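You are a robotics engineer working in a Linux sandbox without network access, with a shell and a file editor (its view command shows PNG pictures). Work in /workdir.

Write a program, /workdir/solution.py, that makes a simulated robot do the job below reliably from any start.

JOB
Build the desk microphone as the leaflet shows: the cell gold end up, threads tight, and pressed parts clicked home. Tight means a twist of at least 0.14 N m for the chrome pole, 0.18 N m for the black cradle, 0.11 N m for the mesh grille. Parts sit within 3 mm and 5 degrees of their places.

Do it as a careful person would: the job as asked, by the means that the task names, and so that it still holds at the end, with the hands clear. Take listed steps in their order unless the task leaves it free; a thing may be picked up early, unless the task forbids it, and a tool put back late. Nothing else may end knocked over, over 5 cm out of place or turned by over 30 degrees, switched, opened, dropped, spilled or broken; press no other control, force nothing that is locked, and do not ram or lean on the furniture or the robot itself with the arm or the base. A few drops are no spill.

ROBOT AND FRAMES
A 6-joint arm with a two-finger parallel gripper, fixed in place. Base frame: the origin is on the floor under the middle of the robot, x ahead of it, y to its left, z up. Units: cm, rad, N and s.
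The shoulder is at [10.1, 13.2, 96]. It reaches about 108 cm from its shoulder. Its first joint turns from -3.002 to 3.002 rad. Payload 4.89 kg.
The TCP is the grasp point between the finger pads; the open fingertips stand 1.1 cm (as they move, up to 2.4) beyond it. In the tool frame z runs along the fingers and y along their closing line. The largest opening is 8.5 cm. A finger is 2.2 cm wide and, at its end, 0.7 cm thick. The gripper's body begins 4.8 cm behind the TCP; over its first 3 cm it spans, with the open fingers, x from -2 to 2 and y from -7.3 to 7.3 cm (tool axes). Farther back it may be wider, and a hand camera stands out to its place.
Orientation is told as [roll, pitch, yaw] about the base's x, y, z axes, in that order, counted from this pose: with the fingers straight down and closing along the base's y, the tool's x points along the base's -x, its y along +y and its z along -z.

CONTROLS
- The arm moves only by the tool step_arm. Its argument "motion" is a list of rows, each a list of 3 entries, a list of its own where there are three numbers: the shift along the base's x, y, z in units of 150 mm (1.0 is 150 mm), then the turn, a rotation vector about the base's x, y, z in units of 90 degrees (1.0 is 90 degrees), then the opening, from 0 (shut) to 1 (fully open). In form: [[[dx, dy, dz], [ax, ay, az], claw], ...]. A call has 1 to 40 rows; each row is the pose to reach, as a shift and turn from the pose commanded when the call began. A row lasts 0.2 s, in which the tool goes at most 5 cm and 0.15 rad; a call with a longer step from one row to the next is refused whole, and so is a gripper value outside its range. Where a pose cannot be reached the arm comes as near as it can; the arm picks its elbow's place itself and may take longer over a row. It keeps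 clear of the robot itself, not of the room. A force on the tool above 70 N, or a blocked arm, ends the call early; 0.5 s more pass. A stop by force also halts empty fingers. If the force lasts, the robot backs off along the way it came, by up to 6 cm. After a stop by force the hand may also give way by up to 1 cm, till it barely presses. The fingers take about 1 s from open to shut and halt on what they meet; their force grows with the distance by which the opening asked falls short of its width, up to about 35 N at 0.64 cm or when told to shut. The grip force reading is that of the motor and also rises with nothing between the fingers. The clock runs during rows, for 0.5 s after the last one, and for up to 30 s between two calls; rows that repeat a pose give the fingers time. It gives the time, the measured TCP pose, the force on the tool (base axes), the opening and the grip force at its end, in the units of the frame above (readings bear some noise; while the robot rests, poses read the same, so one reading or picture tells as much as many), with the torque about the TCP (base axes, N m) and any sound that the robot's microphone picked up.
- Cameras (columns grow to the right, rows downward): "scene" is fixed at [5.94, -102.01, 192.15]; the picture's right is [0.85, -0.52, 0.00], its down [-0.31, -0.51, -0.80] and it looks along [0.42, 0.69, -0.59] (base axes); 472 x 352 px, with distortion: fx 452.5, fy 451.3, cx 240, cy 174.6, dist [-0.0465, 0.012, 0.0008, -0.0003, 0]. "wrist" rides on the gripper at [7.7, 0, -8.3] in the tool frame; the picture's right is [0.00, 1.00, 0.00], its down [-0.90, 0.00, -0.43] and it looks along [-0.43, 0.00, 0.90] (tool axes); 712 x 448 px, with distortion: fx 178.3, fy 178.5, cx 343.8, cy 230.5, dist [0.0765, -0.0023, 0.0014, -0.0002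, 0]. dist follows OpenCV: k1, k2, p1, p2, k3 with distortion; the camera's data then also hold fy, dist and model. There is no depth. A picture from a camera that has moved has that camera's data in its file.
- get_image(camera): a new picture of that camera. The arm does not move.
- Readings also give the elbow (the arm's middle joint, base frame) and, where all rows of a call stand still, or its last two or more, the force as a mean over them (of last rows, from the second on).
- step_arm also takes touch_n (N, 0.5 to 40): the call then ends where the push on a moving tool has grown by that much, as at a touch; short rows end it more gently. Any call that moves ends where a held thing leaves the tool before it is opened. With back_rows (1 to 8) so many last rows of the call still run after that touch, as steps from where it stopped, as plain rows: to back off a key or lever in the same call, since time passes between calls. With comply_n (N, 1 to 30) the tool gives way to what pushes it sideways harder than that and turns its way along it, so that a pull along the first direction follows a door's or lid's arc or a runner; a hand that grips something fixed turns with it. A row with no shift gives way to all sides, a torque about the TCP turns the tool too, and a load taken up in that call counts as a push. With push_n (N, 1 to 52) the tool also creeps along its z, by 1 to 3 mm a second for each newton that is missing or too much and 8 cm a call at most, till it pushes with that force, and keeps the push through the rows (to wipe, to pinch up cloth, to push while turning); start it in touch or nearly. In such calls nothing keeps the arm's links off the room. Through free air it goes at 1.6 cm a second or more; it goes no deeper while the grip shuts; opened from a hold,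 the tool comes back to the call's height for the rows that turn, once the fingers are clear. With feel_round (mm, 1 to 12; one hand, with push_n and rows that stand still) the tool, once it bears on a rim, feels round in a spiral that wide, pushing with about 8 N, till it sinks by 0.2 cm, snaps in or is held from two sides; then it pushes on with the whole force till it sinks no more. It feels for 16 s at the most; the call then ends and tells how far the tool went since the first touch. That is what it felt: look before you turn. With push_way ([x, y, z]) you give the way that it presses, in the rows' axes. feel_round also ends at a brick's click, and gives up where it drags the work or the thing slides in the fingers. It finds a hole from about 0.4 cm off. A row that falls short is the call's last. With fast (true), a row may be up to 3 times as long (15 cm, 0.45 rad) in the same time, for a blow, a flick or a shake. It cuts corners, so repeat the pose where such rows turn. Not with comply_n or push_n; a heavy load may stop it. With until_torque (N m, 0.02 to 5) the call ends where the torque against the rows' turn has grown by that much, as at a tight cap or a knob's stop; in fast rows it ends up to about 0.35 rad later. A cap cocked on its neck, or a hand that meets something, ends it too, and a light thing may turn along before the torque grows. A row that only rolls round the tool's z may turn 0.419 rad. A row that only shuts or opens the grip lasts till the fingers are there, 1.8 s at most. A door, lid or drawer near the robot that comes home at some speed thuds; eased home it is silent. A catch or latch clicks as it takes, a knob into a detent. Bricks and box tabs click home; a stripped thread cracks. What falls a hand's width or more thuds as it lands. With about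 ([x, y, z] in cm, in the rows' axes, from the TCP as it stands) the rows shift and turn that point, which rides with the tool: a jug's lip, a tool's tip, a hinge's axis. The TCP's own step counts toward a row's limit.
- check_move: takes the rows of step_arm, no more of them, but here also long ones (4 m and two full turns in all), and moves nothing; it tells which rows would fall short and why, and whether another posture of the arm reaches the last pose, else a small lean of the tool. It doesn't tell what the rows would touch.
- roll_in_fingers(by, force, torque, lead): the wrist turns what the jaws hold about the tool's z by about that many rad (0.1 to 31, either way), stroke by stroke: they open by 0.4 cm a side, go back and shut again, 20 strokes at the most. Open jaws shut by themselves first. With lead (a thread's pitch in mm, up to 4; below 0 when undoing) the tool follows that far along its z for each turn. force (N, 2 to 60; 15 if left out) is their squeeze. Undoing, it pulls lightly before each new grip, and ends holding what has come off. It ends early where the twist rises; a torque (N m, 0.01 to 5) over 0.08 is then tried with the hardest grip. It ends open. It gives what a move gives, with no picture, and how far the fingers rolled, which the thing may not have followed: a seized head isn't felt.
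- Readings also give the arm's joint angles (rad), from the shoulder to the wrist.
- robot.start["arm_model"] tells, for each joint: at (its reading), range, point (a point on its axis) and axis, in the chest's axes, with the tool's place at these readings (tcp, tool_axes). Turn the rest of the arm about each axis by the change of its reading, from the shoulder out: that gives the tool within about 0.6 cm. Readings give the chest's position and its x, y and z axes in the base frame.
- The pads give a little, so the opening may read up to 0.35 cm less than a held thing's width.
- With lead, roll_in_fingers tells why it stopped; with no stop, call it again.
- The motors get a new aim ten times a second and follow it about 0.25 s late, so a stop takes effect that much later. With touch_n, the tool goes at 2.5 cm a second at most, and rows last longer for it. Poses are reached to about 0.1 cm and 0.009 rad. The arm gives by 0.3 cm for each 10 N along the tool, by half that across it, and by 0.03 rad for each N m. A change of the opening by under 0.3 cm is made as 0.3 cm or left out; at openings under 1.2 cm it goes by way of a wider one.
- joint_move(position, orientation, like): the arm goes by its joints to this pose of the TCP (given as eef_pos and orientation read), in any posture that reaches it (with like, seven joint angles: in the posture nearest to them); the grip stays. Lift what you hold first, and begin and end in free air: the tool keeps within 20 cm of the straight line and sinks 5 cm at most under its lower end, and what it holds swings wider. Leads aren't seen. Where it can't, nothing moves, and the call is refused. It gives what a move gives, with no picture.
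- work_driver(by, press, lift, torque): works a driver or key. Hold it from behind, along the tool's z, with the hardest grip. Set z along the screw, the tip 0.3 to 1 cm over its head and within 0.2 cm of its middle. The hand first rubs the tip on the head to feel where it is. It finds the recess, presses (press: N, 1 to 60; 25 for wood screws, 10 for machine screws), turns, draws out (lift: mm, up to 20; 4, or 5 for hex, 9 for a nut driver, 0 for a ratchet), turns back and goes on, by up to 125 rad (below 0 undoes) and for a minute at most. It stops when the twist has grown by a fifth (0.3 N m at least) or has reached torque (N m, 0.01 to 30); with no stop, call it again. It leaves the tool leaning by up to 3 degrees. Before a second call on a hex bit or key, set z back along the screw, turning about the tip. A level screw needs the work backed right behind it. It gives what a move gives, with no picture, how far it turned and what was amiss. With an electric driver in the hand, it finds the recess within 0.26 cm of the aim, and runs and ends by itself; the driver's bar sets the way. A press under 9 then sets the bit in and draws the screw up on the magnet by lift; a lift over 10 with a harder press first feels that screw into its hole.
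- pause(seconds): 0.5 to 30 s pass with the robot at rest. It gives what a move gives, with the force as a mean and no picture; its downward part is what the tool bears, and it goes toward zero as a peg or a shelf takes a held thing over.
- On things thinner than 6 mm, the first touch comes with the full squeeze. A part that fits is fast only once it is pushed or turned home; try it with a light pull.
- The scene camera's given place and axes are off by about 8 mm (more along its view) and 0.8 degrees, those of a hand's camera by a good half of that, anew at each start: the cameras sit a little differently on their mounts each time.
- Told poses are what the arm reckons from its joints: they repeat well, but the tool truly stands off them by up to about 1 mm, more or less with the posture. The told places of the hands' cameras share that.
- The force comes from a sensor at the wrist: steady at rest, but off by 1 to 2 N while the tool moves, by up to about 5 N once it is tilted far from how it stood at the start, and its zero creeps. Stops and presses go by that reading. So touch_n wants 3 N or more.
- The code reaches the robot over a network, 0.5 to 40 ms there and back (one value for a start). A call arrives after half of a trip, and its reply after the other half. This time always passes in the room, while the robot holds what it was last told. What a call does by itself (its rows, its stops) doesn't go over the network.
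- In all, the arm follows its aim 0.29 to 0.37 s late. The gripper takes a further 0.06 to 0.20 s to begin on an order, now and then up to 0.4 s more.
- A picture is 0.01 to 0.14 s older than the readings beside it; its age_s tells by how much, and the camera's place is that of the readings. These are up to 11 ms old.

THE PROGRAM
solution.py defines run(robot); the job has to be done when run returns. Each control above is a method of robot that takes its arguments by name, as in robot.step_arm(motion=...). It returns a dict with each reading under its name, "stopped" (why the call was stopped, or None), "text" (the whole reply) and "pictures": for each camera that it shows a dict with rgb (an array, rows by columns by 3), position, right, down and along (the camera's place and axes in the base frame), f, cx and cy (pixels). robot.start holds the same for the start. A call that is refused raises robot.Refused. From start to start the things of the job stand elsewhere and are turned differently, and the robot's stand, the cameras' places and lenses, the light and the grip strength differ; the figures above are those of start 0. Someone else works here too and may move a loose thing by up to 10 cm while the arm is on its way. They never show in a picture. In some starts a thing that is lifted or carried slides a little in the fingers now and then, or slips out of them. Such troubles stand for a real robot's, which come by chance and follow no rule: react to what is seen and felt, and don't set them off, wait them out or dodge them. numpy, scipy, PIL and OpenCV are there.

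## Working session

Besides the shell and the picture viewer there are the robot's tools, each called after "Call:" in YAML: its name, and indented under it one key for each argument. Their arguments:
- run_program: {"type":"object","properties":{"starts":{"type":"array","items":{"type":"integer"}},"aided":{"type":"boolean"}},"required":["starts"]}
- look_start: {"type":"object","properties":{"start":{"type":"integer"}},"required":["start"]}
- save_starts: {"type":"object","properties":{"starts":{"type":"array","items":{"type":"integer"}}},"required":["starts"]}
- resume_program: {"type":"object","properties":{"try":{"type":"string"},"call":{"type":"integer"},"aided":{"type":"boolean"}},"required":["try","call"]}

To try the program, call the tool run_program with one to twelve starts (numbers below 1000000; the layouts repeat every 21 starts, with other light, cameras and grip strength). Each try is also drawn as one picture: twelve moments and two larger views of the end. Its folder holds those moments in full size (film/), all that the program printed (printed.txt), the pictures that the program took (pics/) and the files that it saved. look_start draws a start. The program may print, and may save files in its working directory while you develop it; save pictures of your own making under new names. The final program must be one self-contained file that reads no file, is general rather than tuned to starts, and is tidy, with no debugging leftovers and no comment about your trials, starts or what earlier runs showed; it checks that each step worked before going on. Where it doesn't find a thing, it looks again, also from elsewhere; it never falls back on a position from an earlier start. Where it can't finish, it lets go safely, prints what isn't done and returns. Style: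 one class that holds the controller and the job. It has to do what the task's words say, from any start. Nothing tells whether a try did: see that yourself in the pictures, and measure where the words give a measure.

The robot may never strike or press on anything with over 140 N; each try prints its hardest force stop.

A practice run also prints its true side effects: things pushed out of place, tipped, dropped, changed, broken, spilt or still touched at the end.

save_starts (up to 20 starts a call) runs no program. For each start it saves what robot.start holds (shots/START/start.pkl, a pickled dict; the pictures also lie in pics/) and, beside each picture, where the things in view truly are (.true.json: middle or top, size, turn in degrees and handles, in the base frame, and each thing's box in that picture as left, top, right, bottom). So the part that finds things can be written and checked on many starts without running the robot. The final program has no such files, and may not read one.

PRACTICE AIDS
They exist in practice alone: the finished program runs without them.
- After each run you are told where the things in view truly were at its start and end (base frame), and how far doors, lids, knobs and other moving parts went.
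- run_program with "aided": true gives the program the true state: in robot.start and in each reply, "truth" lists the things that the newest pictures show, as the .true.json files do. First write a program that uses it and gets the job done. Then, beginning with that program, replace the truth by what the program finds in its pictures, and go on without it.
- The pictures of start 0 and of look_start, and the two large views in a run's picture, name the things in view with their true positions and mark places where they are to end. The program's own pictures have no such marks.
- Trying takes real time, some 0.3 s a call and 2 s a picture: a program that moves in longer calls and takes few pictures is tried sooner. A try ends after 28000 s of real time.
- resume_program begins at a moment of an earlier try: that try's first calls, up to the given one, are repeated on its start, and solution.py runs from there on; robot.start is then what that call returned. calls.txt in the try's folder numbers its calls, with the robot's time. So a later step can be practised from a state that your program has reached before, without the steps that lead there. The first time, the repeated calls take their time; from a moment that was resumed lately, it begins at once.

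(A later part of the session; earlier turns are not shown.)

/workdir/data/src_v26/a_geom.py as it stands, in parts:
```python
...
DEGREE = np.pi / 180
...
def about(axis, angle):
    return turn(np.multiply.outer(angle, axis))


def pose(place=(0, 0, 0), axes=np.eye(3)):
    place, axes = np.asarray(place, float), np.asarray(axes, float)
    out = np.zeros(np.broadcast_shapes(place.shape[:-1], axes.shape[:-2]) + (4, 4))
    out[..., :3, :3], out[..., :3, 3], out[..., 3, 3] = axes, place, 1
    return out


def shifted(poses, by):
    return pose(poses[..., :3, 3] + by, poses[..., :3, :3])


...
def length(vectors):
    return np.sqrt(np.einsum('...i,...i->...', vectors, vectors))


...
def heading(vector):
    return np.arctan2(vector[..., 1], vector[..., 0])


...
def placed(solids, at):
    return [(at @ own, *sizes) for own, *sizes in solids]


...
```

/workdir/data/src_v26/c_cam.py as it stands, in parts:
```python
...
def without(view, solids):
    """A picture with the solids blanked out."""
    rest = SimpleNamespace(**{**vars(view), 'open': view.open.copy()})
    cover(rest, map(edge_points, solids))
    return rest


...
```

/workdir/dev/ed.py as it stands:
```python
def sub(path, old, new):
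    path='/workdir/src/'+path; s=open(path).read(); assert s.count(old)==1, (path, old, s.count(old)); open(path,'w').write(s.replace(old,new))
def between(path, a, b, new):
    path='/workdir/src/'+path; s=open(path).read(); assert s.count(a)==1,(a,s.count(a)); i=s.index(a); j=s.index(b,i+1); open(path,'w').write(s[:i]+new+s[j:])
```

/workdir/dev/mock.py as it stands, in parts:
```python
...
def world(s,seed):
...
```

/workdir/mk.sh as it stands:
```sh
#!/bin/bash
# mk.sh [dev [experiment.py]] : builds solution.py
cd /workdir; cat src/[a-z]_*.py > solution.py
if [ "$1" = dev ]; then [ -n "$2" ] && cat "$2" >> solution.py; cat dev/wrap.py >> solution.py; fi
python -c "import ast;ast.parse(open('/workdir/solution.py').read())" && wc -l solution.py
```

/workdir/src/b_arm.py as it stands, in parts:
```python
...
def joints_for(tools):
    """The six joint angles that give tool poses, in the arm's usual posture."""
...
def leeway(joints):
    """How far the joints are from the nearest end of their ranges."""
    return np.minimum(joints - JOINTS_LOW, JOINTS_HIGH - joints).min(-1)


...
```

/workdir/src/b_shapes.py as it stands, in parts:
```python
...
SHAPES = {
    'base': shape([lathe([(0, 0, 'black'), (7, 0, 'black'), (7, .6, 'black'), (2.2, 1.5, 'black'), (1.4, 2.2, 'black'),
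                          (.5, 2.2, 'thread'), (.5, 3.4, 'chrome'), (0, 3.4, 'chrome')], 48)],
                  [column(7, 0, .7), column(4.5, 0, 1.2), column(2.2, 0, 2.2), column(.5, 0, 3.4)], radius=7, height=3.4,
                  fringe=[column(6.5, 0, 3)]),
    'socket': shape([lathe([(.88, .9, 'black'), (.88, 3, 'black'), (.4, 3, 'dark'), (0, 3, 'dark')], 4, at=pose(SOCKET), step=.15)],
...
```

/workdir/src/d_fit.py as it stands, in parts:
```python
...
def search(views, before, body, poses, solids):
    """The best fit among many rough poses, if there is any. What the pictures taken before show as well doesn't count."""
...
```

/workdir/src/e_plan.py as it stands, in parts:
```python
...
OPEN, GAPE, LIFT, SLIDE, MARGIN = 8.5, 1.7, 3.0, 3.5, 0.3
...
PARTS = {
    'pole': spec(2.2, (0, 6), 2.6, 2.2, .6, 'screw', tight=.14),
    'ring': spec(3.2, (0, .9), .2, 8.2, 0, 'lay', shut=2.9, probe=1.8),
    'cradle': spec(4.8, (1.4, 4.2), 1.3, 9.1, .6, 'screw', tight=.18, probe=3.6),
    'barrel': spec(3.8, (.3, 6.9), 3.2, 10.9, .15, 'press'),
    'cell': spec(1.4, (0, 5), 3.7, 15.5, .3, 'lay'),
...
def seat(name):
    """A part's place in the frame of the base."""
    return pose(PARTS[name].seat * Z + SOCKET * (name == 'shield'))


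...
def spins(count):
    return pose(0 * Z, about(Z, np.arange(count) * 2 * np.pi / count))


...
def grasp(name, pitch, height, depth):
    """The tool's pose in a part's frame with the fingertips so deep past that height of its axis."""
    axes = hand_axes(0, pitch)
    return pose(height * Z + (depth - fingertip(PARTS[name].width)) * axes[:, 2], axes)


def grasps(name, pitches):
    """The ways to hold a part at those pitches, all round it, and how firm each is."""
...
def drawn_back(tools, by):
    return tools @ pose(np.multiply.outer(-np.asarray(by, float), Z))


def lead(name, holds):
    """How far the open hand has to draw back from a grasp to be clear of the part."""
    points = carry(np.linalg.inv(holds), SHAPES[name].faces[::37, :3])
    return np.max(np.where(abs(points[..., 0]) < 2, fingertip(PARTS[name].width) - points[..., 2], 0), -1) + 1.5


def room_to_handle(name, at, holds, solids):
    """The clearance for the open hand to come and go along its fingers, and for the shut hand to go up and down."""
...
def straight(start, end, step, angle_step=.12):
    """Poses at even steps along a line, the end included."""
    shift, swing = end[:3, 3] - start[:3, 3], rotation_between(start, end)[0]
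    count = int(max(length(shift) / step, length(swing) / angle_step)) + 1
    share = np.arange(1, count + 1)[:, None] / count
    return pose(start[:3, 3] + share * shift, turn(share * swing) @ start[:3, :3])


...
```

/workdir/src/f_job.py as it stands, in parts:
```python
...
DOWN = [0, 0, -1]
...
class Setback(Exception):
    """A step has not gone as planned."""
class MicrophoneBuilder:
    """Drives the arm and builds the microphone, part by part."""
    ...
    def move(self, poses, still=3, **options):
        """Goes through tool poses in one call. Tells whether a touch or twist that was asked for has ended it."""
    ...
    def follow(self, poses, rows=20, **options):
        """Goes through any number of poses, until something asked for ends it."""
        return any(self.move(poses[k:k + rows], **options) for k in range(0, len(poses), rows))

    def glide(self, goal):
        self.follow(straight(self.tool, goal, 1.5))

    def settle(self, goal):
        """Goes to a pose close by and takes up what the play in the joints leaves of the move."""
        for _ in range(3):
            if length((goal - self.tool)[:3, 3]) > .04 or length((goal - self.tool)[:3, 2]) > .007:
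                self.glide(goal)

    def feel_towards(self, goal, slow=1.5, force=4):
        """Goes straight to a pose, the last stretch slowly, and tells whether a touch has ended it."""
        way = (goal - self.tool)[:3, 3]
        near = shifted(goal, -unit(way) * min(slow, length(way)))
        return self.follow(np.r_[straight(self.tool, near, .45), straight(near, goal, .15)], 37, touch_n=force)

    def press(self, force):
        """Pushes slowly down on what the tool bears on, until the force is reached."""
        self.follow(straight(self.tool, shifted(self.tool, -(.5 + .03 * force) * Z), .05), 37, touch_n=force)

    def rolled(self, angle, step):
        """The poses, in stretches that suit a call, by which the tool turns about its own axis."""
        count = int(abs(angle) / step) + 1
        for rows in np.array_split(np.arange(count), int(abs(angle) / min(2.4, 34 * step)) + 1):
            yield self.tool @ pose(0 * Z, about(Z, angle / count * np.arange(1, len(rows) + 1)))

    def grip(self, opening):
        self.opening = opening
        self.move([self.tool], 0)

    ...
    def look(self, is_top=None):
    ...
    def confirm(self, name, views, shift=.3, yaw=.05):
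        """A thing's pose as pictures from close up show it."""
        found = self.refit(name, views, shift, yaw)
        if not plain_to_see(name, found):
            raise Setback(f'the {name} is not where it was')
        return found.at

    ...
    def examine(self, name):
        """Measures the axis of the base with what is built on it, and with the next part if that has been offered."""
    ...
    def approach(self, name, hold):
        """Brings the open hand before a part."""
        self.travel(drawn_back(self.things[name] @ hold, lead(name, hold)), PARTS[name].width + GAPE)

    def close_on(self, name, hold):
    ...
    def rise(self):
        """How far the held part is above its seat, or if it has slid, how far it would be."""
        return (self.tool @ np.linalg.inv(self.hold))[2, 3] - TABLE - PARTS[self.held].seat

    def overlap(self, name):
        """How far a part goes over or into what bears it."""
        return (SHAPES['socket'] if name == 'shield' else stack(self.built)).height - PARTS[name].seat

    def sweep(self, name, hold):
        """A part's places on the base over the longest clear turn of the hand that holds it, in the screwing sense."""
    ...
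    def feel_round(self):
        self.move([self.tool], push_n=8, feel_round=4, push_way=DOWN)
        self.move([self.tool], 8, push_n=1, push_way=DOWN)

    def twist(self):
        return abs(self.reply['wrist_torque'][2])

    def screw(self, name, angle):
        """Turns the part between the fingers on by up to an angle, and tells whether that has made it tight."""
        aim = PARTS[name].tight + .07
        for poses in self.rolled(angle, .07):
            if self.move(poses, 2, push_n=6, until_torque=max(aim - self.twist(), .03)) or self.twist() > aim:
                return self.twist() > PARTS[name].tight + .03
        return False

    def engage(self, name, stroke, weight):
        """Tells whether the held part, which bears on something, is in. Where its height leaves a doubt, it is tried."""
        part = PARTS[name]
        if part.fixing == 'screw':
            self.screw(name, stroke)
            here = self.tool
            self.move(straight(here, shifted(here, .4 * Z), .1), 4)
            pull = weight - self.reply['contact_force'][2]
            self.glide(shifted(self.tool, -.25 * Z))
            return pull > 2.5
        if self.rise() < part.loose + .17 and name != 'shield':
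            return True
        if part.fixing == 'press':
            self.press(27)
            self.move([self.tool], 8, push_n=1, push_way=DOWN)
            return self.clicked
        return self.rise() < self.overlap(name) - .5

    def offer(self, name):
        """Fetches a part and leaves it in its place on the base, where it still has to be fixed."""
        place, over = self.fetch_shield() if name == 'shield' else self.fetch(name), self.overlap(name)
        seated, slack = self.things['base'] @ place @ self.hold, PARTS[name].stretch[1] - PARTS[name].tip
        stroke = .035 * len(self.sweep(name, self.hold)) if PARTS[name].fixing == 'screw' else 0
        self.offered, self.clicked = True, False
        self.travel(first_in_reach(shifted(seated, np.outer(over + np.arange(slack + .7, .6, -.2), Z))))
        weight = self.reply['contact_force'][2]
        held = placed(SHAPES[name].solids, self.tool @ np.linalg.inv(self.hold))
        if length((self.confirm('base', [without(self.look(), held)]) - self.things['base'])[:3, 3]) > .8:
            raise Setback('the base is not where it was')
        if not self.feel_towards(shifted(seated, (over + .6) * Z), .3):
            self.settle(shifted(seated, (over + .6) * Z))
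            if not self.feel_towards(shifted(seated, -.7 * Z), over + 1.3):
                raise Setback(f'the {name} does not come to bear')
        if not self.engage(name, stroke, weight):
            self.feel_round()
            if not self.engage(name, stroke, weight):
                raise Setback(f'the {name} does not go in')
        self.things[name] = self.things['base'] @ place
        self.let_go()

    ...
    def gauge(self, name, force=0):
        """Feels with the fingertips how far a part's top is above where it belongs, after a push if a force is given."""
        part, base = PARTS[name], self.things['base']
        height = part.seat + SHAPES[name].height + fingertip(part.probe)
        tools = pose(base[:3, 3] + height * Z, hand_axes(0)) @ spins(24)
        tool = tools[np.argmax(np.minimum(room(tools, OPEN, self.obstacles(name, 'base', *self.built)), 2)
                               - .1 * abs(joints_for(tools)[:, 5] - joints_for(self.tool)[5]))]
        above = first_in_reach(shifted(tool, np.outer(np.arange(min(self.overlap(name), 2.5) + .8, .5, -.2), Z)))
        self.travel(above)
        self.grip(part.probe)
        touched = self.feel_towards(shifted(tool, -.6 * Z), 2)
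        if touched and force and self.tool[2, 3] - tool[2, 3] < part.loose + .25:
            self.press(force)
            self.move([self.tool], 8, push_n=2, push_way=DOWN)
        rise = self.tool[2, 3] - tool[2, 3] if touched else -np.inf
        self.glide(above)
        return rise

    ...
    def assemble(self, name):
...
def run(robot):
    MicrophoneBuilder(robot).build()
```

View /workdir/runs/028_start52/film.png

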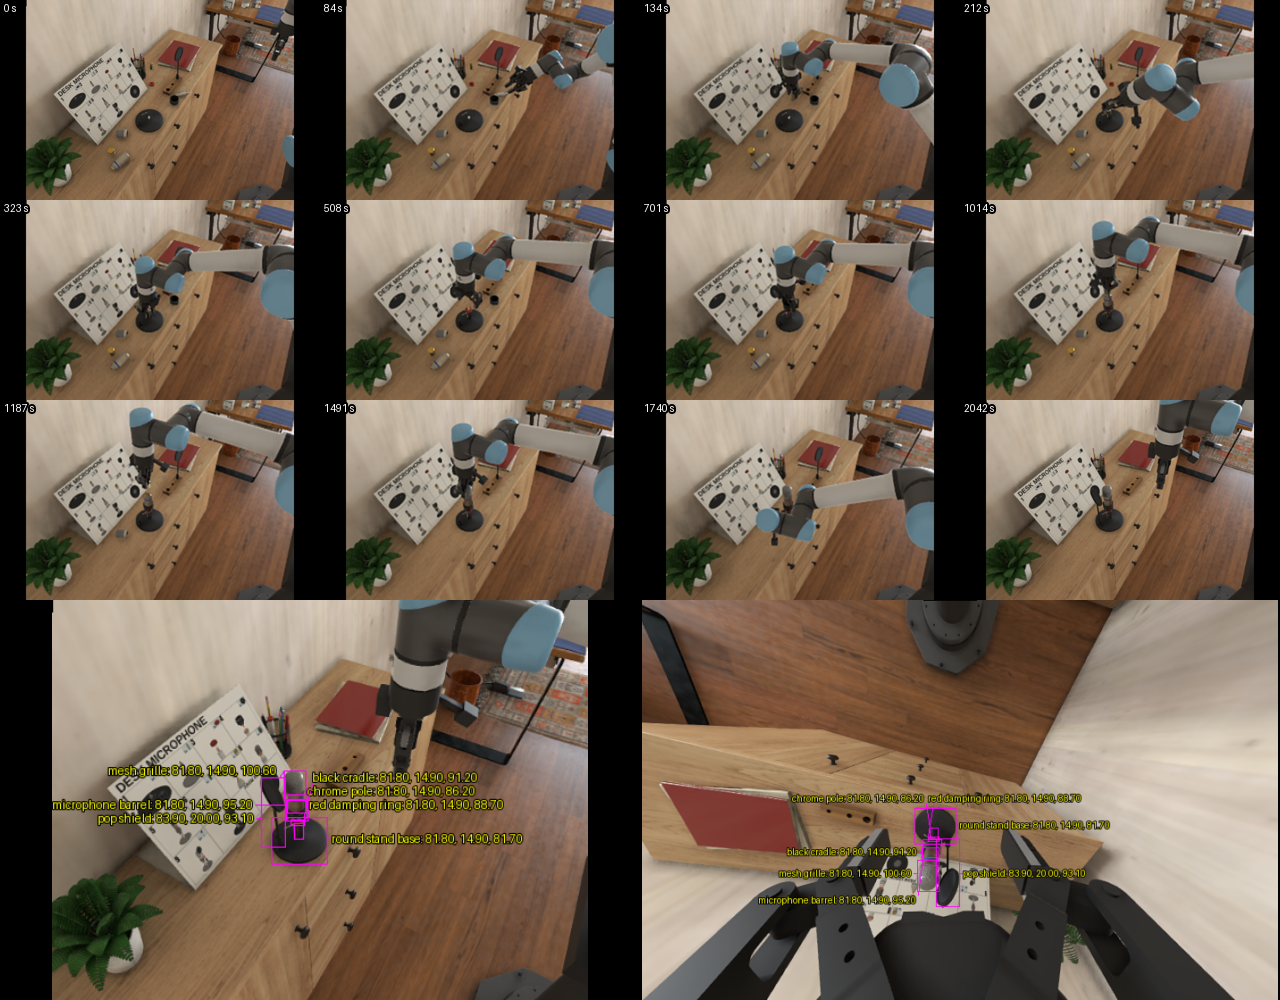

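```bash
cd /workdir/dev; cat > sb.py <<'E'
"""sb.py RUN [before after]: the calls round each setback"""
import subprocess,sys,re
out=subprocess.run(['python','show.py',sys.argv[1]],capture_output=True,text=True).stdout.split('\n')
a,b=(int(sys.argv[2]),int(sys.argv[3])) if len(sys.argv)>2 else (8,2)
pat=sys.argv[4] if len(sys.argv)>4 else '.'
for i,l in enumerate(out):
    if 'SETBACK' in l and re.search(pat,l):
        for m in out[max(i-a,0):i+b+1]: print(re.sub(r'(\.\d\d)\d+',r'\1',m)[:215])
        print()
E
python sb.py 028_start52 8 3 'barrel|grille|shield'; python show.py 028_start52 'gauge/(feel|press)|screw' | grep -v -E 'Tz 0.0[0-4] w [2-9]' | cut -c1-200
```

```text
290 el)/offer/fetch/shift/take/approach/travel 4  t794 [79.65 42.12 87.59] q6 2.33 F [1.0, -0.8, 0.6] Tz -0.07 w 5.51 
291 rrel)/offer/fetch/shift/take/confirm/refit FIT barrel moved [0.1 0.9 0. ] 1.2deg err [0.4 0.7 0. ] tilt 90 col 0.74 lin 0.45 area 3383
292 fer/fetch/shift/take/close_on/settle/glide 4  t796 [79.66 41.9  87.18] q6 2.33 F [0.2, -0.9, -0.3] Tz -0.02 w 5.51 
293 fer/fetch/shift/take/close_on/settle/glide 4  t798 [79.66 41.9  87.18] q6 2.33 F [0.7, -1.1, 0.0] Tz -0.06 w 5.51 
294 fer/fetch/shift/take/close_on/settle/glide 4  t799 [79.67 41.89 87.1 ] q6 2.34 F [0.3, -0.9, -0.1] Tz -0.03 w 5.51 
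295 fer/fetch/shift/take/close_on/feel_towards 16 touch_n=4 t803 [79.77 40.07 83.27] q6 2.32 F [0.3, -1.1, 0.0] Tz -0.02 w 5.51 
296 rrel)/offer/fetch/shift/take/close_on/grip 1  t804 [79.76 40.07 83.27] q6 2.32 F [0.1, -0.8, 0.2] Tz -0.02 w 3.77 
297 (barrel)/offer/fetch/shift/take/glide 6  t806 [79.76 40.03 86.29] q6 2.32 F [0.6, -2.1, 1.2] Tz -0.03 w 0.37 row 6: the held thing left the tool
297 (barrel)/offer/fetch/shift/take/glide SETBACK ('the barrel has slipped',)
298 (barrel)/survey/tour/travel 23  t812 [ 72.68  28.54 108.09] q6 0.93 F [-0.1, -0.7, -0.6] Tz 0.06 w 8.53 
299 (barrel)/survey/tour/travel 12  t816 [ 68.08  24.67 107.63] q6 0.19 F [-0.3, -1.5, -1.3] Tz 0.18 w 8.53 
301 (barrel)/survey/tour/travel 21  t821 [ 78.33  46.08 112.09] q6 0.62 F [-0.2, -0.5, 0.0] Tz 0.02 w 8.53 

461 ille)/offer/fetch/shift/take/confirm/refit FIT grille moved [-1.4  0.7  0. ] 0.1deg err [-0.4  0.3  0.5] tilt 90 col 2.18 lin 0.37 area 2658
462 fer/fetch/shift/take/close_on/settle/glide 4  t1273 [86.47 28.4  87.46] q6 -0.35 F [0.0, -0.5, -0.4] Tz 0.03 w 6.05 
463 fer/fetch/shift/take/close_on/settle/glide 4  t1275 [86.63 28.4  87.47] q6 -0.34 F [-0.6, -0.1, -0.7] Tz 0.0 w 6.05 
464 fer/fetch/shift/take/close_on/settle/glide 4  t1276 [86.53 28.35 87.48] q6 -0.35 F [0.0, 0.1, -1.0] Tz 0.01 w 6.05 
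465 fer/fetch/shift/take/close_on/feel_towards 15 touch_n=4 t1280 [87.46 28.93 83.54] q6 -0.35 F [-0.1, -0.1, -0.3] Tz 0.01 w 6.05 
466 ille)/offer/fetch/shift/take/close_on/grip 1  t1282 [87.46 28.93 83.51] q6 -0.35 F [-0.6, -0.2, -0.1] Tz 0.01 w 4.28 
467 (grille)/offer/fetch/shift/take/glide 6  t1284 [87.46 28.91 86.46] q6 -0.35 F [-0.2, -0.4, -0.8] Tz 0.01 w 4.28 
468 (grille)/offer/fetch/shift/set_down/travel 23  t1285 [87.56 28.97 96.41] q6 -0.35 F [-0.4, -0.4, -0.9] Tz 0.01 w 0.54 row 5: the held thing left the tool
468 (grille)/offer/fetch/shift/set_down/travel SETBACK ('the grille has slipped',)
469 (grille)/survey/tour/travel 15  t1290 [ 68.05  24.42 107.62] q6 0.17 F [0.5, -1.0, -1.0] Tz 0.1 w 8.47 
471 (grille)/survey/tour/travel 21  t1295 [ 78.37  46.   112.07] q6 0.62 F [-0.2, 0.0, -0.7] Tz 0.01 w 8.47 
473 (grille)/survey/tour/travel 12  t1298 [ 76.83  41.08 109.78] q6 1.59 F [-0.3, -0.1, -0.2] Tz -0.01 w 8.47 

536 (grille)/offer/engage 9  t1473 [ 81.71  14.96 101.07] q6 0.03 F [2.3, 1.3, 0.6] Tz -0.01 w 4.28 
537 (grille)/offer/engage/glide 4  t1474 [ 81.72  14.97 101.06] q6 0.03 F [0.4, 0.4, 4.4] Tz -0.02 w 4.28 
538 (grille)/offer/feel_round 4 push_n=8 feel_round=4 t1491 [ 81.81  14.95 101.03] q6 0.02 F [-5.7, 1.9, 8.6] Tz -0.01 w 4.28 the tool went since the first touch: [0.07, -0.02, -0.02]
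539 (grille)/offer/feel_round 9 push_n=1 t1494 [ 81.79  14.94 101.03] q6 0.02 F [-2.1, 1.7, 0.6] Tz 0.01 w 4.28 
540 (grille)/offer/engage/screw 23 push_n=6 until_torque=0.16 t1499 [ 81.77  14.88 101.03] q6 1.48 F [-5.1, 1.2, 4.9] Tz 0.04 w 4.28 
541 (grille)/offer/engage/screw 22 push_n=6 until_torque=0.13 t1504 [ 81.7   14.9  101.01] q6 2.86 F [-7.0, 2.3, 5.1] Tz 0.03 w 4.28 
542 (grille)/offer/engage 9  t1506 [ 81.7   14.91 101.01] q6 2.86 F [-5.9, 0.9, -0.7] Tz 0.01 w 4.28 
543 (grille)/offer/engage/glide 4  t1508 [ 81.7   14.9  101.01] q6 2.86 F [-5.9, 2.0, 3.3] Tz 0.0 w 4.28 
543 (grille)/offer SETBACK ('the grille does not go in',)
544 (grille)/back_off/feel_towards 23 touch_n=5 t1509 [ 81.73  14.92 101.02] q6 2.86 F [-5.3, 0.9, 1.2] Tz 0.0 w 4.28 row 3: touch
545 (grille)/back_off/let_go/grip 1  t1511 [ 81.7   14.92 101.  ] q6 2.86 F [-0.2, -0.8, 0.3] Tz -0.01 w 6.09 
546 (grille)/back_off/let_go/glide 8  t1514 [ 81.93  14.86 107.15] q6 2.86 F [-0.1, -0.1, -0.5] Tz 0.02 w 6.09 

641 er/fetch_shield/take/close_on/settle/glide 4  t1775 [ 80.94 -20.73  87.3 ] q6 -1.85 F [-0.2, -0.3, -1.3] Tz 0.04 w 3.33 
642 er/fetch_shield/take/close_on/feel_towards 14 touch_n=4 t1778 [ 82.31 -18.61  85.4 ] q6 -1.79 F [0.1, -0.4, -1.4] Tz 0.08 w 3.33 
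643 eld)/offer/fetch_shield/take/close_on/grip 1  t1780 [ 82.31 -18.6   85.4 ] q6 -1.78 F [0.1, -0.5, -1.7] Tz 0.08 w 1.56 
644 (shield)/offer/fetch_shield/take/glide 6  t1782 [ 82.35 -18.59  88.36] q6 -1.78 F [-0.4, -0.2, -1.9] Tz 0.0 w 1.56 
645 (shield)/offer/travel 23  t1789 [ 87.83   4.91 101.08] q6 -0.07 F [-0.7, -0.3, -0.9] Tz 0.02 w 1.56 
646 (shield)/offer/travel 23  t1794 [ 83.96  23.79 111.37] q6 1.01 F [0.9, -1.9, -1.6] Tz 0.12 w 1.56 
647 (shield)/offer/travel 16  t1798 [83.09 21.06 88.29] q6 1.05 F [1.8, -2.0, -0.9] Tz -0.03 w 1.56 
648 (shield)/offer/confirm/refit FIT base moved [ 6.8 -5.5  0. ] 0.0deg err [ 7.8 -5.4  0. ] tilt 0 col 2.41 lin 0.28 area 7344
648 (shield)/offer SETBACK ('the base is not where it was',)
649 (shield)/back_off/feel_towards 6 touch_n=5 t1800 [83.09 21.07 88.77] q6 1.05 F [1.3, -1.5, -1.1] Tz -0.01 w 1.56 
650 (shield)/back_off/set_down/travel 23  t1807 [ 86.25  19.57 114.42] q6 0.56 F [0.6, -0.7, -1.0] Tz 0.03 w 1.56 
651 (shield)/back_off/set_down/travel 23  t1812 [84.19 -8.37 95.28] q6 -1.25 F [0.0, 0.3, -1.4] Tz 0.02 w 1.56 

97 (pole)/fix/gauge/feel_towards 19 touch_n=4 t271 [81.57 15.33 92.95] q6 1.59 F [-0.3, -0.3, 1.2] Tz 0.0 w 0.0 row 12: touch
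136 (pole)/fix/tighten/screw 29 push_n=6 until_torque=0.2 t398 [81.55 15.28 87.48] q6 -0.28 F [-0.5, -0.2, 0.4] Tz -0.22 w 2.18 row 11: the torque grew by the amount asked
146 (pole)/fix/gauge/feel_towards 19 touch_n=4 t420 [81.65 15.26 92.5 ] q6 1.59 F [0.1, -0.5, 0.7] Tz 0.02 w 0.0 row 16: touch
189 (ring)/fix/gauge/feel_towards 20 touch_n=4 t515 [81.73 15.37 91.53] q6 -1.55 F [0.0, 0.0, 0.7] Tz 0.0 w 1.84 row 16: touch
239 (cradle)/fix/tighten/screw 29 push_n=6 until_torque=0.24 t647 [81.55 15.02 92.8 ] q6 -0.94 F [-5.8, 0.3, 4.9] Tz 0.05 w 4.79 
269 (cradle)/fix/tighten/screw 29 push_n=6 until_torque=0.22 t750 [81.59 15.09 92.78] q6 0.38 F [-0.7, 1.3, 0.4] Tz -0.19 w 4.76 row 20: the torque grew by the amount asked
277 (cradle)/fix/tighten/screw 29 push_n=6 until_torque=0.23 t763 [81.74 15.04 92.91] q6 -2.76 F [-0.2, 1.1, 0.5] Tz -0.23 w 4.69 row 3: the torque grew by the amount asked
368 (barrel)/fix/gauge/feel_towards 21 touch_n=4 t1006 [ 81.65  14.92 102.03] q6 1.59 F [0.1, -1.1, 0.6] Tz 0.02 w 0.0 row 17: touch
369 (barrel)/fix/gauge/press 35 touch_n=36 t1014 [ 81.65  14.91 101.89] q6 1.59 F [-1.3, -2.2, 24.8] Tz 0.02 w 0.0 heard: snap
418 (cell)/fix/gauge/feel_towards 22 touch_n=4 t1142 [ 81.73  15.03 102.93] q6 -1.55 F [-0.5, -0.7, 0.5] Tz 0.02 w 0.0 row 18: touch
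455 (capsule)/fix/gauge/feel_towards 20 touch_n=4 t1248 [ 81.72  14.98 104.23] q6 1.59 F [0.1, -0.4, 1.2] Tz 0.0 w 0.0 row 15: touch
456 (capsule)/fix/gauge/press 35 touch_n=36 t1256 [ 81.72  14.95 104.09] q6 1.59 F [-1.3, -0.8, 27.0] Tz 0.01 w 0.0 heard: snap
571 (grille)/fix/gauge/feel_towards 22 touch_n=4 t1576 [ 81.8   14.96 105.83] q6 1.59 F [0.1, 0.3, 0.6] Tz 0.02 w 0.0 row 17: touch
600 (grille)/fix/tighten/screw 29 push_n=6 until_torque=0.16999999999999998 t1671 [ 81.75  14.94 100.86] q6 -0.93 F [-0.5, -0.2, 7.0] Tz 0.07 w 4.28 
601 (grille)/fix/tighten/screw 29 push_n=6 until_torque=0.10999999999999999 t1673 [ 81.74  14.96 100.86] q6 -0.65 F [0.7, -0.6, 0.3] Tz -0.19 w 4.28 row 5: the torque grew by the amount asked
611 (grille)/fix/gauge/feel_towards 22 touch_n=4 t1695 [ 81.76  14.95 105.63] q6 1.59 F [-0.4, -1.0, 0.7] Tz 0.01 w 0.0 row 18: touch
```

```bash
cd /workdir/dev; python sb.py 028_start54 11 3; grep -o -h 'heard[^|]*' <(python show.py 028_start54; python show.py 028_start52) | sort | uniq -c
```

```text
187 (cradle)/offer/feel_towards 20 touch_n=4 t483 [78.73  9.77 93.19] q6 -2.80 F [0.7, 0.1, 0.5] Tz 0.01 w 4.76 row 10: touch
188 (cradle)/offer/engage/screw 23 push_n=6 until_torque=0.24 t489 [78.84  9.81 93.17] q6 -1.35 F [2.3, 1.2, 5.4] Tz 0.02 w 4.76 
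189 (cradle)/offer/engage/screw 22 push_n=6 until_torque=0.23 t494 [78.86  9.76 93.12] q6 0.04 F [3.2, 0.5, 6.0] Tz 0.02 w 4.76 
190 (cradle)/offer/engage 9  t496 [78.86  9.76 93.13] q6 0.04 F [4.6, 0.2, 0.5] Tz -0.01 w 4.76 
191 (cradle)/offer/engage/glide 4  t498 [78.86  9.75 93.13] q6 0.04 F [4.1, 0.4, 4.2] Tz -0.01 w 4.76 
192 (cradle)/offer/feel_round 4 push_n=8 feel_round=4 t515 [78.6  10.45 93.12] q6 0.06 F [7.6, -2.7, 7.3] Tz 0.02 w 4.76 the tool went since the first touch: [-0.24, 0.71, -0.01]
193 (cradle)/offer/feel_round 9 push_n=1 t517 [78.59 10.45 93.12] q6 0.06 F [6.9, -1.1, -0.6] Tz 0.02 w 4.76 
194 (cradle)/offer/engage/screw 23 push_n=6 until_torque=0.23 t522 [78.52 10.4  93.1 ] q6 1.51 F [-0.1, -4.0, 5.8] Tz 0.01 w 4.76 
195 (cradle)/offer/engage/screw 22 push_n=6 until_torque=0.24 t528 [78.41 10.49 93.05] q6 2.90 F [-1.3, -1.0, 6.1] Tz 0.02 w 4.76 
196 (cradle)/offer/engage 9  t530 [78.41 10.5  93.05] q6 2.90 F [-0.2, -2.5, -1.2] Tz -0.01 w 4.76 
197 (cradle)/offer/engage/glide 4  t531 [78.41 10.5  93.05] q6 2.90 F [-1.0, -2.6, 2.7] Tz -0.03 w 4.76 
197 (cradle)/offer SETBACK ('the cradle does not go in',)
198 (cradle)/back_off/feel_towards 6 touch_n=5 t533 [78.41 10.51 93.05] q6 2.90 F [0.4, 0.1, -0.1] Tz -0.01 w 4.76 row 4: touch
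199 (cradle)/back_off/let_go/grip 1  t534 [78.41 10.5  93.05] q6 2.90 F [0.9, 0.0, 0.6] Tz -0.02 w 6.52 
200 (cradle)/back_off/let_go/glide 6  t536 [78.3  10.51 97.43] q6 2.90 F [0.7, -0.1, -0.7] Tz -0.03 w 6.52 

357 (cell)/offer/let_go/glide 5  t946 [ 78.48  10.27 105.51] q6 0.35 F [0.2, -0.2, 0.1] Tz -0.02 w 3.08 
358 (cell)/fix/examine/look_down/travel 14  t949 [ 78.48  10.3  104.53] q6 1.66 F [0.2, -0.3, -0.2] Tz -0.03 w 8.51 
360 (cell)/fix/examine/look_down/travel 23  t955 [ 78.49  10.29 104.51] q6 -0.76 F [0.5, 0.0, -0.3] Tz -0.04 w 8.51 
361 (cell)/fix/examine/look_down/travel 9  t957 [ 78.41  10.3  104.5 ] q6 -1.48 F [0.0, -0.1, 0.2] Tz -0.03 w 8.51 
363 (cell)/fix/gauge/travel 5  t959 [ 78.48  10.36 106.21] q6 -1.35 F [-0.5, -0.3, 0.1] Tz -0.04 w 8.51 
364 (cell)/fix/gauge/grip 1  t961 [ 78.48  10.36 106.21] q6 -1.35 F [-0.5, -0.4, -0.3] Tz -0.04 w 0.0 
365 (cell)/fix/gauge/feel_towards 22 touch_n=4 t965 [ 78.46  10.35 102.91] q6 -1.36 F [-0.5, 0.3, 0.4] Tz -0.03 w 0.0 row 18: touch
366 (cell)/fix/gauge/glide 6  t967 [ 78.47  10.4  106.21] q6 -1.35 F [-0.1, -0.4, -0.7] Tz -0.04 w 0.0 
367 (capsule)/offer/fetch/take/approach/travel 23  t973 [ 72.08  20.45 106.27] q6 1.16 F [-0.2, -0.5, 0.4] Tz -0.04 w 4.51 
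368 (capsule)/offer/fetch/take/approach/travel 16  t977 [70.52 22.28 86.87] q6 1.67 F [-0.5, 0.3, -0.1] Tz -0.02 w 4.51 
369 (capsule)/offer/fetch/take/confirm/refit FIT capsule moved [-11.6  -5.1   0. ] 0.0deg err [-66.2   9.    0. ] tilt 0 col -2.99 lin 0.17 area 1125
369 (capsule)/offer/fetch/take/confirm SETBACK ('the capsule is not where it was',)
370 (capsule)/survey/tour/travel 23  t982 [ 66.22  20.54 107.01] q6 0.46 F [-2.4, 1.1, -0.8] Tz -0.11 w 8.51 
371 (capsule)/survey/tour/travel 7  t984 [ 62.72  19.83 107.72] q6 0.13 F [-3.1, 0.2, -0.5] Tz -0.02 w 8.51 
373 (capsule)/survey/tour/travel 22  t990 [ 77.45  43.77 111.99] q6 0.62 F [-1.0, 0.6, 0.9] Tz -0.04 w 8.51 

465 (grille)/offer/feel_towards 39 touch_n=4 t1218 [ 78.51  10.27 101.54] q6 -2.80 F [0.2, -0.4, 0.6] Tz -0.02 w 4.28 row 28: touch
466 (grille)/offer/engage/screw 23 push_n=6 until_torque=0.16 t1224 [ 78.5   10.41 101.03] q6 -1.35 F [0.3, 2.8, 3.5] Tz 0.0 w 4.28 
467 (grille)/offer/engage/screw 22 push_n=6 until_torque=0.18 t1229 [ 78.49  10.39 101.01] q6 0.03 F [1.1, 4.3, 5.1] Tz 0.0 w 4.28 
468 (grille)/offer/engage 9  t1231 [ 78.49  10.37 101.02] q6 0.03 F [1.7, 4.1, -2.2] Tz -0.01 w 4.28 
469 (grille)/offer/engage/glide 4  t1232 [ 78.51  10.39 101.01] q6 0.03 F [-0.5, 3.6, 1.8] Tz 0.0 w 4.28 
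470 (grille)/offer/feel_round 4 push_n=8 feel_round=4 t1240 [ 78.3   10.31 101.04] q6 0.04 F [3.9, 2.7, -0.6] Tz -0.02 w 4.28 the tool went since the first touch: [-0.2, -0.09, 0.06] | row 4: it sank and bears again
471 (grille)/offer/feel_round 9 push_n=1 t1243 [ 78.34  10.35 101.02] q6 0.04 F [4.0, 2.8, 0.7] Tz -0.01 w 4.28 
472 (grille)/offer/engage/screw 23 push_n=6 until_torque=0.16 t1248 [ 78.36  10.34 100.98] q6 1.49 F [3.7, 4.3, 5.2] Tz -0.01 w 4.28 
473 (grille)/offer/engage/screw 22 push_n=6 until_torque=0.16 t1253 [ 78.4   10.36 100.94] q6 2.87 F [5.1, 3.4, 6.4] Tz 0.02 w 4.28 
474 (grille)/offer/engage 9  t1256 [ 78.37  10.32 100.96] q6 2.87 F [4.0, 4.0, -0.8] Tz 0.02 w 4.28 
475 (grille)/offer/engage/glide 4  t1257 [ 78.38  10.36 100.94] q6 2.88 F [3.9, 3.0, 2.6] Tz 0.01 w 4.28 
475 (grille)/offer SETBACK ('the grille does not go in',)
476 (grille)/back_off/feel_towards 23 touch_n=5 t1258 [ 78.37  10.37 100.94] q6 2.88 F [2.1, 2.8, 1.0] Tz -0.06 w 4.28 row 3: touch
477 (grille)/back_off/let_go/grip 1  t1259 [ 78.35  10.24 100.92] q6 2.88 F [0.2, -0.1, 0.1] Tz -0.03 w 5.96 
478 (grille)/back_off/let_go/glide 8  t1262 [ 78.13  10.26 107.09] q6 2.88 F [-0.4, -0.1, -0.2] Tz -0.04 w 5.96 

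      5 heard: snap
      1 heard: snap 
```

```bash
cd /workdir/dev; python - <<'E'
from ed import *
between('f_job.py',"    def engage(self, name, stroke, weight):","    def offer(self, name):",'''    def engage(self, name, stroke):
        """Tells whether the held part, which bears on something, is in. Where its height leaves a doubt, it is tried."""
        part = PARTS[name]
        if part.fixing == 'screw':
            self.screw(name, stroke)
            self.ease()
        if self.rise() < part.loose + .17 and name != 'shield':
            return True
        if part.fixing == 'screw':
            here = self.tool
            return self.feel_towards(shifted(here, .8 * Z), force=4.5) or self.feel_towards(shifted(here, -.5 * Z)) and False
        if part.fixing == 'press':
            self.press(27)
            return self.clicked
        return self.rise() < self.overlap(name) - .5

''')
sub('f_job.py','''            here = self.tool
            return self.feel_towards(shifted(here, .8 * Z), force=4.5) or self.feel_towards(shifted(here, -.5 * Z)) and False
''','''            fast = self.feel_towards(shifted(self.tool, .8 * Z), force=4.5)
            self.ease()
            return fast
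''')
sub('f_job.py','''        self.follow(straight(self.tool, shifted(self.tool, -(.5 + .03 * force) * Z), .05), 37, touch_n=force)
''','''        self.follow(straight(self.tool, shifted(self.tool, -(.5 + .03 * force) * Z), .05), 37, touch_n=force)
        self.ease()

    def ease(self):
        """Lets the tool just bear on what is under it."""
        self.move([self.tool], 8, push_n=1.5, push_way=DOWN)
''')
sub('f_job.py','''        self.move([self.tool], push_n=8, feel_round=4, push_way=DOWN)
        self.move([self.tool], 8, push_n=1, push_way=DOWN)
''','''        self.move([self.tool], push_n=8, feel_round=4, push_way=DOWN)
        self.ease()
''')
sub('f_job.py','''            self.press(force)
            self.move([self.tool], 8, push_n=2, push_way=DOWN)
''','''            self.press(force)
''')
sub('f_job.py','''        weight = self.reply['contact_force'][2]
        held = placed(SHAPES[name].solids, self.tool @ np.linalg.inv(self.hold))
        if length((self.confirm('base', [without(self.look(), held)]) - self.things['base'])[:3, 3]) > .8:
            raise Setback('the base is not where it was')
''','''        self.confirm('base', [without(self.look(), placed(SHAPES[name].solids, self.tool @ np.linalg.inv(self.hold)))])
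''')
sub('f_job.py','''        if not self.engage(name, stroke, weight):
            self.feel_round()
            if not self.engage(name, stroke, weight):''','''        if not self.engage(name, stroke):
            self.feel_round()
            if not self.engage(name, stroke):''')
E
cat > ex5.py <<'E'


def EXPERIMENT(robot):
    b=MicrophoneBuilder(robot)
    def do(name):
        b.offered,b.clicked,b.setbacks=False,False,0
        while name not in b.built and b.setbacks<4:
            try: b.assemble(name)
            except Setback as s: b.setbacks+=1; print(name,s)
    def raw(dz=0,ang=0,n=3,**k):
        b.reply=robot.step_arm(motion=[[[0,0,dz/15],[0,0,-ang/(np.pi/2)],b.opening/OPEN]]*n,**k)
        return b.reply
    def probe(name,top):
        hold=grasp(name,0,PARTS[name].tip,0); places=b.things['base']@b.sweep(name,hold); b.things[name]=places[len(places)//2]
        b.approach(name,hold); b.close_on(name,hold); b.held=None; b.move([b.tool],8,push_n=8,push_way=DOWN); q=b.reply['joint angles'][5]; out=[]
        for i in range(40):
            r=raw(ang=.02); out.append('%.3f:%.2f%s'%(r['joint angles'][5]-q,r['wrist_torque'][2],'CRACK' if 'crack' in r['text'] else ''))
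            if abs(r['wrist_torque'][2])>top: break
        print(name,'fwd',' '.join(out)); out=[]
        for i in range(5):
            r=raw(ang=-.02); out.append('%.3f:%.2f'%(r['joint angles'][5]-q,r['wrist_torque'][2]))
        print(name,'back',' '.join(out))
        return hold
    do('pole'); h=probe('pole',.30)
    out=[]
    for i in range(8): r=raw(dz=.15); out.append('%.2f:%.1f'%(r['eef_pos'][2],r['contact_force'][2]))
    print('lift',' '.join(out)); b.feel_towards(shifted(b.tool,-2*Z),force=6); b.grip(4); b.glide(drawn_back(b.tool,8))
    b.examine('ring'); do('ring'); do('cradle'); probe('cradle',.9); b.grip(7); b.glide(drawn_back(b.tool,8))
E
cd ..; ./mk.sh dev dev/ex5.py; grep -h "^truly, at the start" -r runs/026_start47/*.txt | head -2; ls runs/026_start47 runs | head -60 | tr '\n' ' '
```

```text
1516 solution.py
runs: 002_start1 004_start2 005_start2 007_start17 008_start0 008_start1 008_start2 008_start3 008_start4 008_start5 008_start6 008_start7 008_start8 008_start9 009_start10 009_start11 009_start12 009_start13 009_start14 009_start15 009_start16 009_start18 009_start19 009_start20 010_start3 011_start3 012_start3 013_start3 014_start3 015_start3 016_start3 017_start3 018_start3 019_start3 020_start3 021_start3 022_start4 023_start4 024_start4 025_start4 025_start5 025_start8 026_start40 026_start41 026_start42 026_start43 026_start44 026_start45 026_start46 026_start47 026_start48 026_start49 026_start50 026_start51 027_start48 028_start52 028_start54  runs/026_start47: 
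```

Call:
run_program:
  starts: [53]
  aided: true

```text
start 53: the program ran to its end; ended at 945 s after 392 calls; force stops 0; side effects: none; picture: runs/029_start53/film.png
truly, at the start (base frame, cm): round stand base middle [78.2, 10.6, 81.7], turned 14.0 degrees; red damping ring middle [85.2, -10.0, 80.4], turned -109.0 degrees; green cell middle [78.9, -2.2, 82.5], turned -27.0 degrees; chrome pole middle [71.5, -9.9, 81.1], turned -50.0 degrees; black cradle middle [74.6, 24.2, 82.1], turned -74.0 degrees; microphone barrel middle [69.8, 41.4, 81.9], turned -31.0 degrees; gold topped capsule middle [73.3, 32.2, 81.5], turned -21.0 degrees; mesh grille middle [82.5, 32.7, 82.1], turned 97.0 degrees; pop shield middle [77.9, -17.7, 92.1], turned -1.0 degrees
truly, at the end (base frame, cm): round stand base middle [78.3, 10.6, 81.7], turned 8.0 degrees; red damping ring middle [78.3, 10.6, 88.7], turned -119.0 degrees; green cell middle [78.9, -2.2, 82.5], turned -27.0 degrees; chrome pole middle [78.3, 10.6, 86.2], turned -41.0 degrees; black cradle middle [78.3, 10.6, 91.2], turned 40.0 degrees; gold topped capsule middle [73.3, 32.2, 81.5], turned -21.0 degrees; mesh grille middle [82.5, 32.7, 82.1], turned 97.0 degrees; pop shield middle [77.9, -17.7, 92.1], turned 0.0 degrees; leaflet middle [99.4, 14.6, 93.3], turned -89.0 degrees; oak parts block middle [78.0, -12.5, 81.1], turned -91.0 degrees; pencil middle [97.3, -13.4, 88.9], turned -29.0 degrees; marker pen middle [100.3, -13.3, 87.1], turned 17.0 degrees; pen middle [97.6, -16.5, 87.5], turned 29.0 degrees; pen middle [102.5, -13.6, 87.5], turned -152.0 degrees; pen pot middle [100.0, -15.0, 84.9], turned -90.0 degrees; pen middle [99.9, -17.8, 87.5], turned 91.0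 degrees
truly, parts that move: top sideboard drawer slides from 0 (shut) to 308 (open) mm: 0 at the start, 0 to 0 on the way, 0 at the end
pole the pole has slipped
pole fwd 0.004:0.18 0.004:0.21 0.004:0.21 0.004:0.23 0.004:0.22 0.004:0.24 0.004:0.26 0.004:0.27 0.006:0.25 0.002:0.26 0.004:0.27 0.004:0.21 0.006:0.21 0.004:0.20 0.006:0.19 0.004:0.16 0.004:0.17 0.004:0.21 0.004:0.23 0.006:0.24 0.006:0.25 0.004:0.30 0.006:0.31
pole back 0.004:-0.19 0.004:-0.21 0.004:-0.24 0.004:-0.21 0.004:-0.23
lift 87.14:5.1 87.14:0.9 87.14:-2.1 87.14:-7.8 87.14:-13.4 87.24:-14.6 87.36:-15.1 88.20:2.2
cradle fwd 0.000:0.22 0.000:0.24 0.002:0.25 0.002:0.30 0.002:0.37 0.002:0.38 0.002:0.38 0.002:0.44 0.004:0.44 0.004:0.50 0.002:0.50 0.004:0.57 0.004:0.62 0.005:0.58 0.005:0.57 0.004:0.53 0.004:0.56 0.004:0.58 0.005:0.48 -0.002:0.46 0.000:0.55 0.000:0.59 0.004:0.70 0.005:0.71 0.002:0.70 0.005:0.76 0.005:0.80 0.007:0.83 0.005:0.79 0.009:0.78 0.005:0.85 0.011:0.86 0.007:0.76 0.007:0.75 0.005:0.79 0.007:0.81 0.011:0.82 0.007:0.82 0.009:0.84 0.007:0.77
cradle back 0.007:0.28 0.007:-0.23 0.005:-0.23 0.005:-0.24 0.005:-0.23
calls 350 pics 41 cpu 74 wall 378
```

```bash
cd /workdir/dev; python - <<'E'
from ed import *
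between('f_job.py',"    def twist(self):","    def engage(self",'''    def screw(self, name, angle):
        """Turns the part between the fingers on by up to an angle, and tells whether its thread has come to a stop."""
        return any(self.move(poses, 2, push_n=6, until_torque=PARTS[name].tight) for poses in self.rolled(angle, .07))

    def snug(self, name, zero):
        """Nudges the part on from its stop, and tells whether the twist on it shows it to be tight."""
        twists = []
        while len(twists) < 6 and max(twists, default=0) < PARTS[name].tight + .12:
            self.move([self.tool @ pose(0 * Z, about(Z, .04))])
            twists.append(self.reply['wrist_torque'][2] - zero)
        return max(twists) > PARTS[name].tight + .03

''')
between('f_job.py',"        stroke, self.things[name] = .07","        raise Setback(f'the {name} does not get tight')",'''        stroke, self.things[name] = .07 * (len(places) - 3), places[0]
        self.approach(name, hold)
        self.close_on(name, hold)
        self.held, first, zero = None, joints_for(self.tool)[5], self.reply['wrist_torque'][2]
        for _ in range(int(6 * 2 * np.pi / stroke) + 1):
            tight = self.screw(name, stroke) and self.snug(name, zero)
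            self.grip(part.width + GAPE)
            if tight:
                return self.glide(drawn_back(self.tool, lead(name, hold)))
            for poses in self.rolled(first - joints_for(self.tool)[5], .35):
                self.move(poses, 2)
            self.settle(places[0] @ hold)
            zero = self.reply['wrist_torque'][2]
            self.grip(part.shut)
''')
E
cat > t38.py <<'E'
from mock import *
import mock
for s in (5,11):
    A,at=world(s,0); base=A['base']; sh=A['shield']
    print(s,'base',base[:3,3],heading(base[:3,0])/DEGREE,'shield',sh[:3,3],heading(sh[:3,0])/DEGREE,'leaflet',A['leaflet'][:3,3])
    T={n:a for n,a in A.items() if n not in PARTS and n!='base'}; T.update({n:base@seat(n) for n in list(PARTS)[:-1]})
    goal,stem=base@seat('shield'),SHAPES['shield'].solids[2:]
    S=[o for n,a in T.items() for o in placed(SHAPES[n].bulk,a)]+placed(SHAPES['base'].solids+SHAPES['socket'].solids,base)
    for p in (15,22,30,37,45,55,65,72,-15,-22,-30,-37,-45,-55,-65,-72):
        holds,w=grasps('shield',[p])
        g=room_to_handle('shield',goal,holds,S+placed(stem,goal)); g0=room_to_handle('shield',goal,holds,S)
        k=np.maximum(room_to_handle('shield',sh,holds,S+placed(stem,sh)),room_to_handle('shield',sh@spins(2)[1],holds,S+placed(stem,sh)))
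        i=np.argmax(np.minimum(g,k)); j=np.argmax(g)
        print('  pitch',p,'n',len(holds)//48,'goal best %.2f (no stem %.2f) dir %.0f leeway %.2f'%(g.max(),g0.max(),heading((goal@holds[j])[:3,2])/DEGREE,leeway(joints_for(goal@holds[j]))),'pick best %.2f both %.2f'%(k.max(),min(g[i],k[i])))
E
OMP_NUM_THREADS=1 python t38.py
```

```text
5 base [83.  17.3 80. ] 10.999999999999998 shield [81.6 -9.  80.8] 1.0 leaflet [104.2  23.   80. ]Traceback (most recent call last):
  File "/workdir/dev/t38.py", line 10, in <module>
    holds,w=grasps('shield',[p])
            ~~~~~~^^^^^^^^^^^^^^
  File "/workdir/src/e_plan.py", line 71, in grasps
    tools, firmness = map(np.array, zip(*found))
    ^^^^^^^^^^^^^^^
ValueError: not enough values to unpack (expected 2, got 0)
```

```bash
cd /workdir/dev; sed -i 's/(15,22,30,37,45,55,65,72,-15,-22,-30,-37,-45,-55,-65,-72)/(30,37,45,55,65,72,-30,-37,-45,-55,-65,-72)/; s/        holds,w=grasps(.shield.,\[p\])/        try: holds,w=grasps("shield",[p])\n        except ValueError: print("  none",p); continue/' t38.py; OMP_NUM_THREADS=1 python t38.py
```

```text
5 base [83.  17.3 80. ] 10.999999999999998 shield [81.6 -9.  80.8] 1.0 leaflet [104.2  23.   80. ]
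  pitch 30 n 16 goal best -0.70 (no stem 0.93) dir 101 leeway 0.71 pick best -0.13 both -1.10
  pitch 37 n 39 goal best -0.11 (no stem 0.83) dir 101 leeway 0.68 pick best 0.48 both -0.39
  pitch 45 n 35 goal best -0.01 (no stem 1.16) dir 101 leeway 0.59 pick best 0.49 both -0.03
  pitch 55 n 34 goal best 0.49 (no stem 1.07) dir 101 leeway 0.46 pick best 0.49 both -0.03
  pitch 65 n 29 goal best -0.95 (no stem -0.95) dir 86 leeway 0.21 pick best -3.65 both -3.65
  pitch 72 n 29 goal best -6.02 (no stem -6.02) dir 11 leeway 0.21 pick best -8.72 both -8.72
  none -30
  none -37
  none -45
  pitch -55 n 34 goal best -0.81 (no stem 1.07) dir 71 leeway 0.37 pick best 0.49 both -0.85
  pitch -65 n 29 goal best 0.05 (no stem 1.40) dir 79 leeway 0.19 pick best 0.48 both -0.01
  pitch -72 n 29 goal best 0.47 (no stem 1.37) dir 101 leeway 0.26 pick best 0.47 both -0.06
11 base [78.2 10.6 80. ] 13.999999999999998 shield [ 77.9 -17.7  80.8] -1.0 leaflet [99.4 14.6 80. ]
  pitch 30 n 16 goal best -0.70 (no stem 1.70) dir 104 leeway 0.85 pick best -0.13 both -1.10
  pitch 37 n 39 goal best -0.11 (no stem 1.34) dir 104 leeway 0.75 pick best 0.48 both -0.39
  pitch 45 n 35 goal best -0.01 (no stem 1.08) dir 104 leeway 0.64 pick best 0.49 both -0.03
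  pitch 55 n 34 goal best 0.49 (no stem 1.07) dir 104 leeway 0.53 pick best 0.49 both -0.03
  pitch 65 n 29 goal best -0.95 (no stem -0.95) dir 66 leeway 0.19 pick best -3.65 both -3.65
  pitch 72 n 29 goal best -6.02 (no stem -6.02) dir 14 leeway 0.10 pick best -8.72 both -8.72
  none -30
  none -37
  none -45
  pitch -55 n 34 goal best -0.81 (no stem 1.07) dir 74 leeway 0.36 pick best 0.49 both -0.85
  pitch -65 n 29 goal best 0.05 (no stem 0.88) dir 82 leeway 0.22 pick best 0.48 both -0.01
  pitch -72 n 29 goal best 0.47 (no stem 1.05) dir 96 leeway 0.28 pick best 0.47 both -0.11
```

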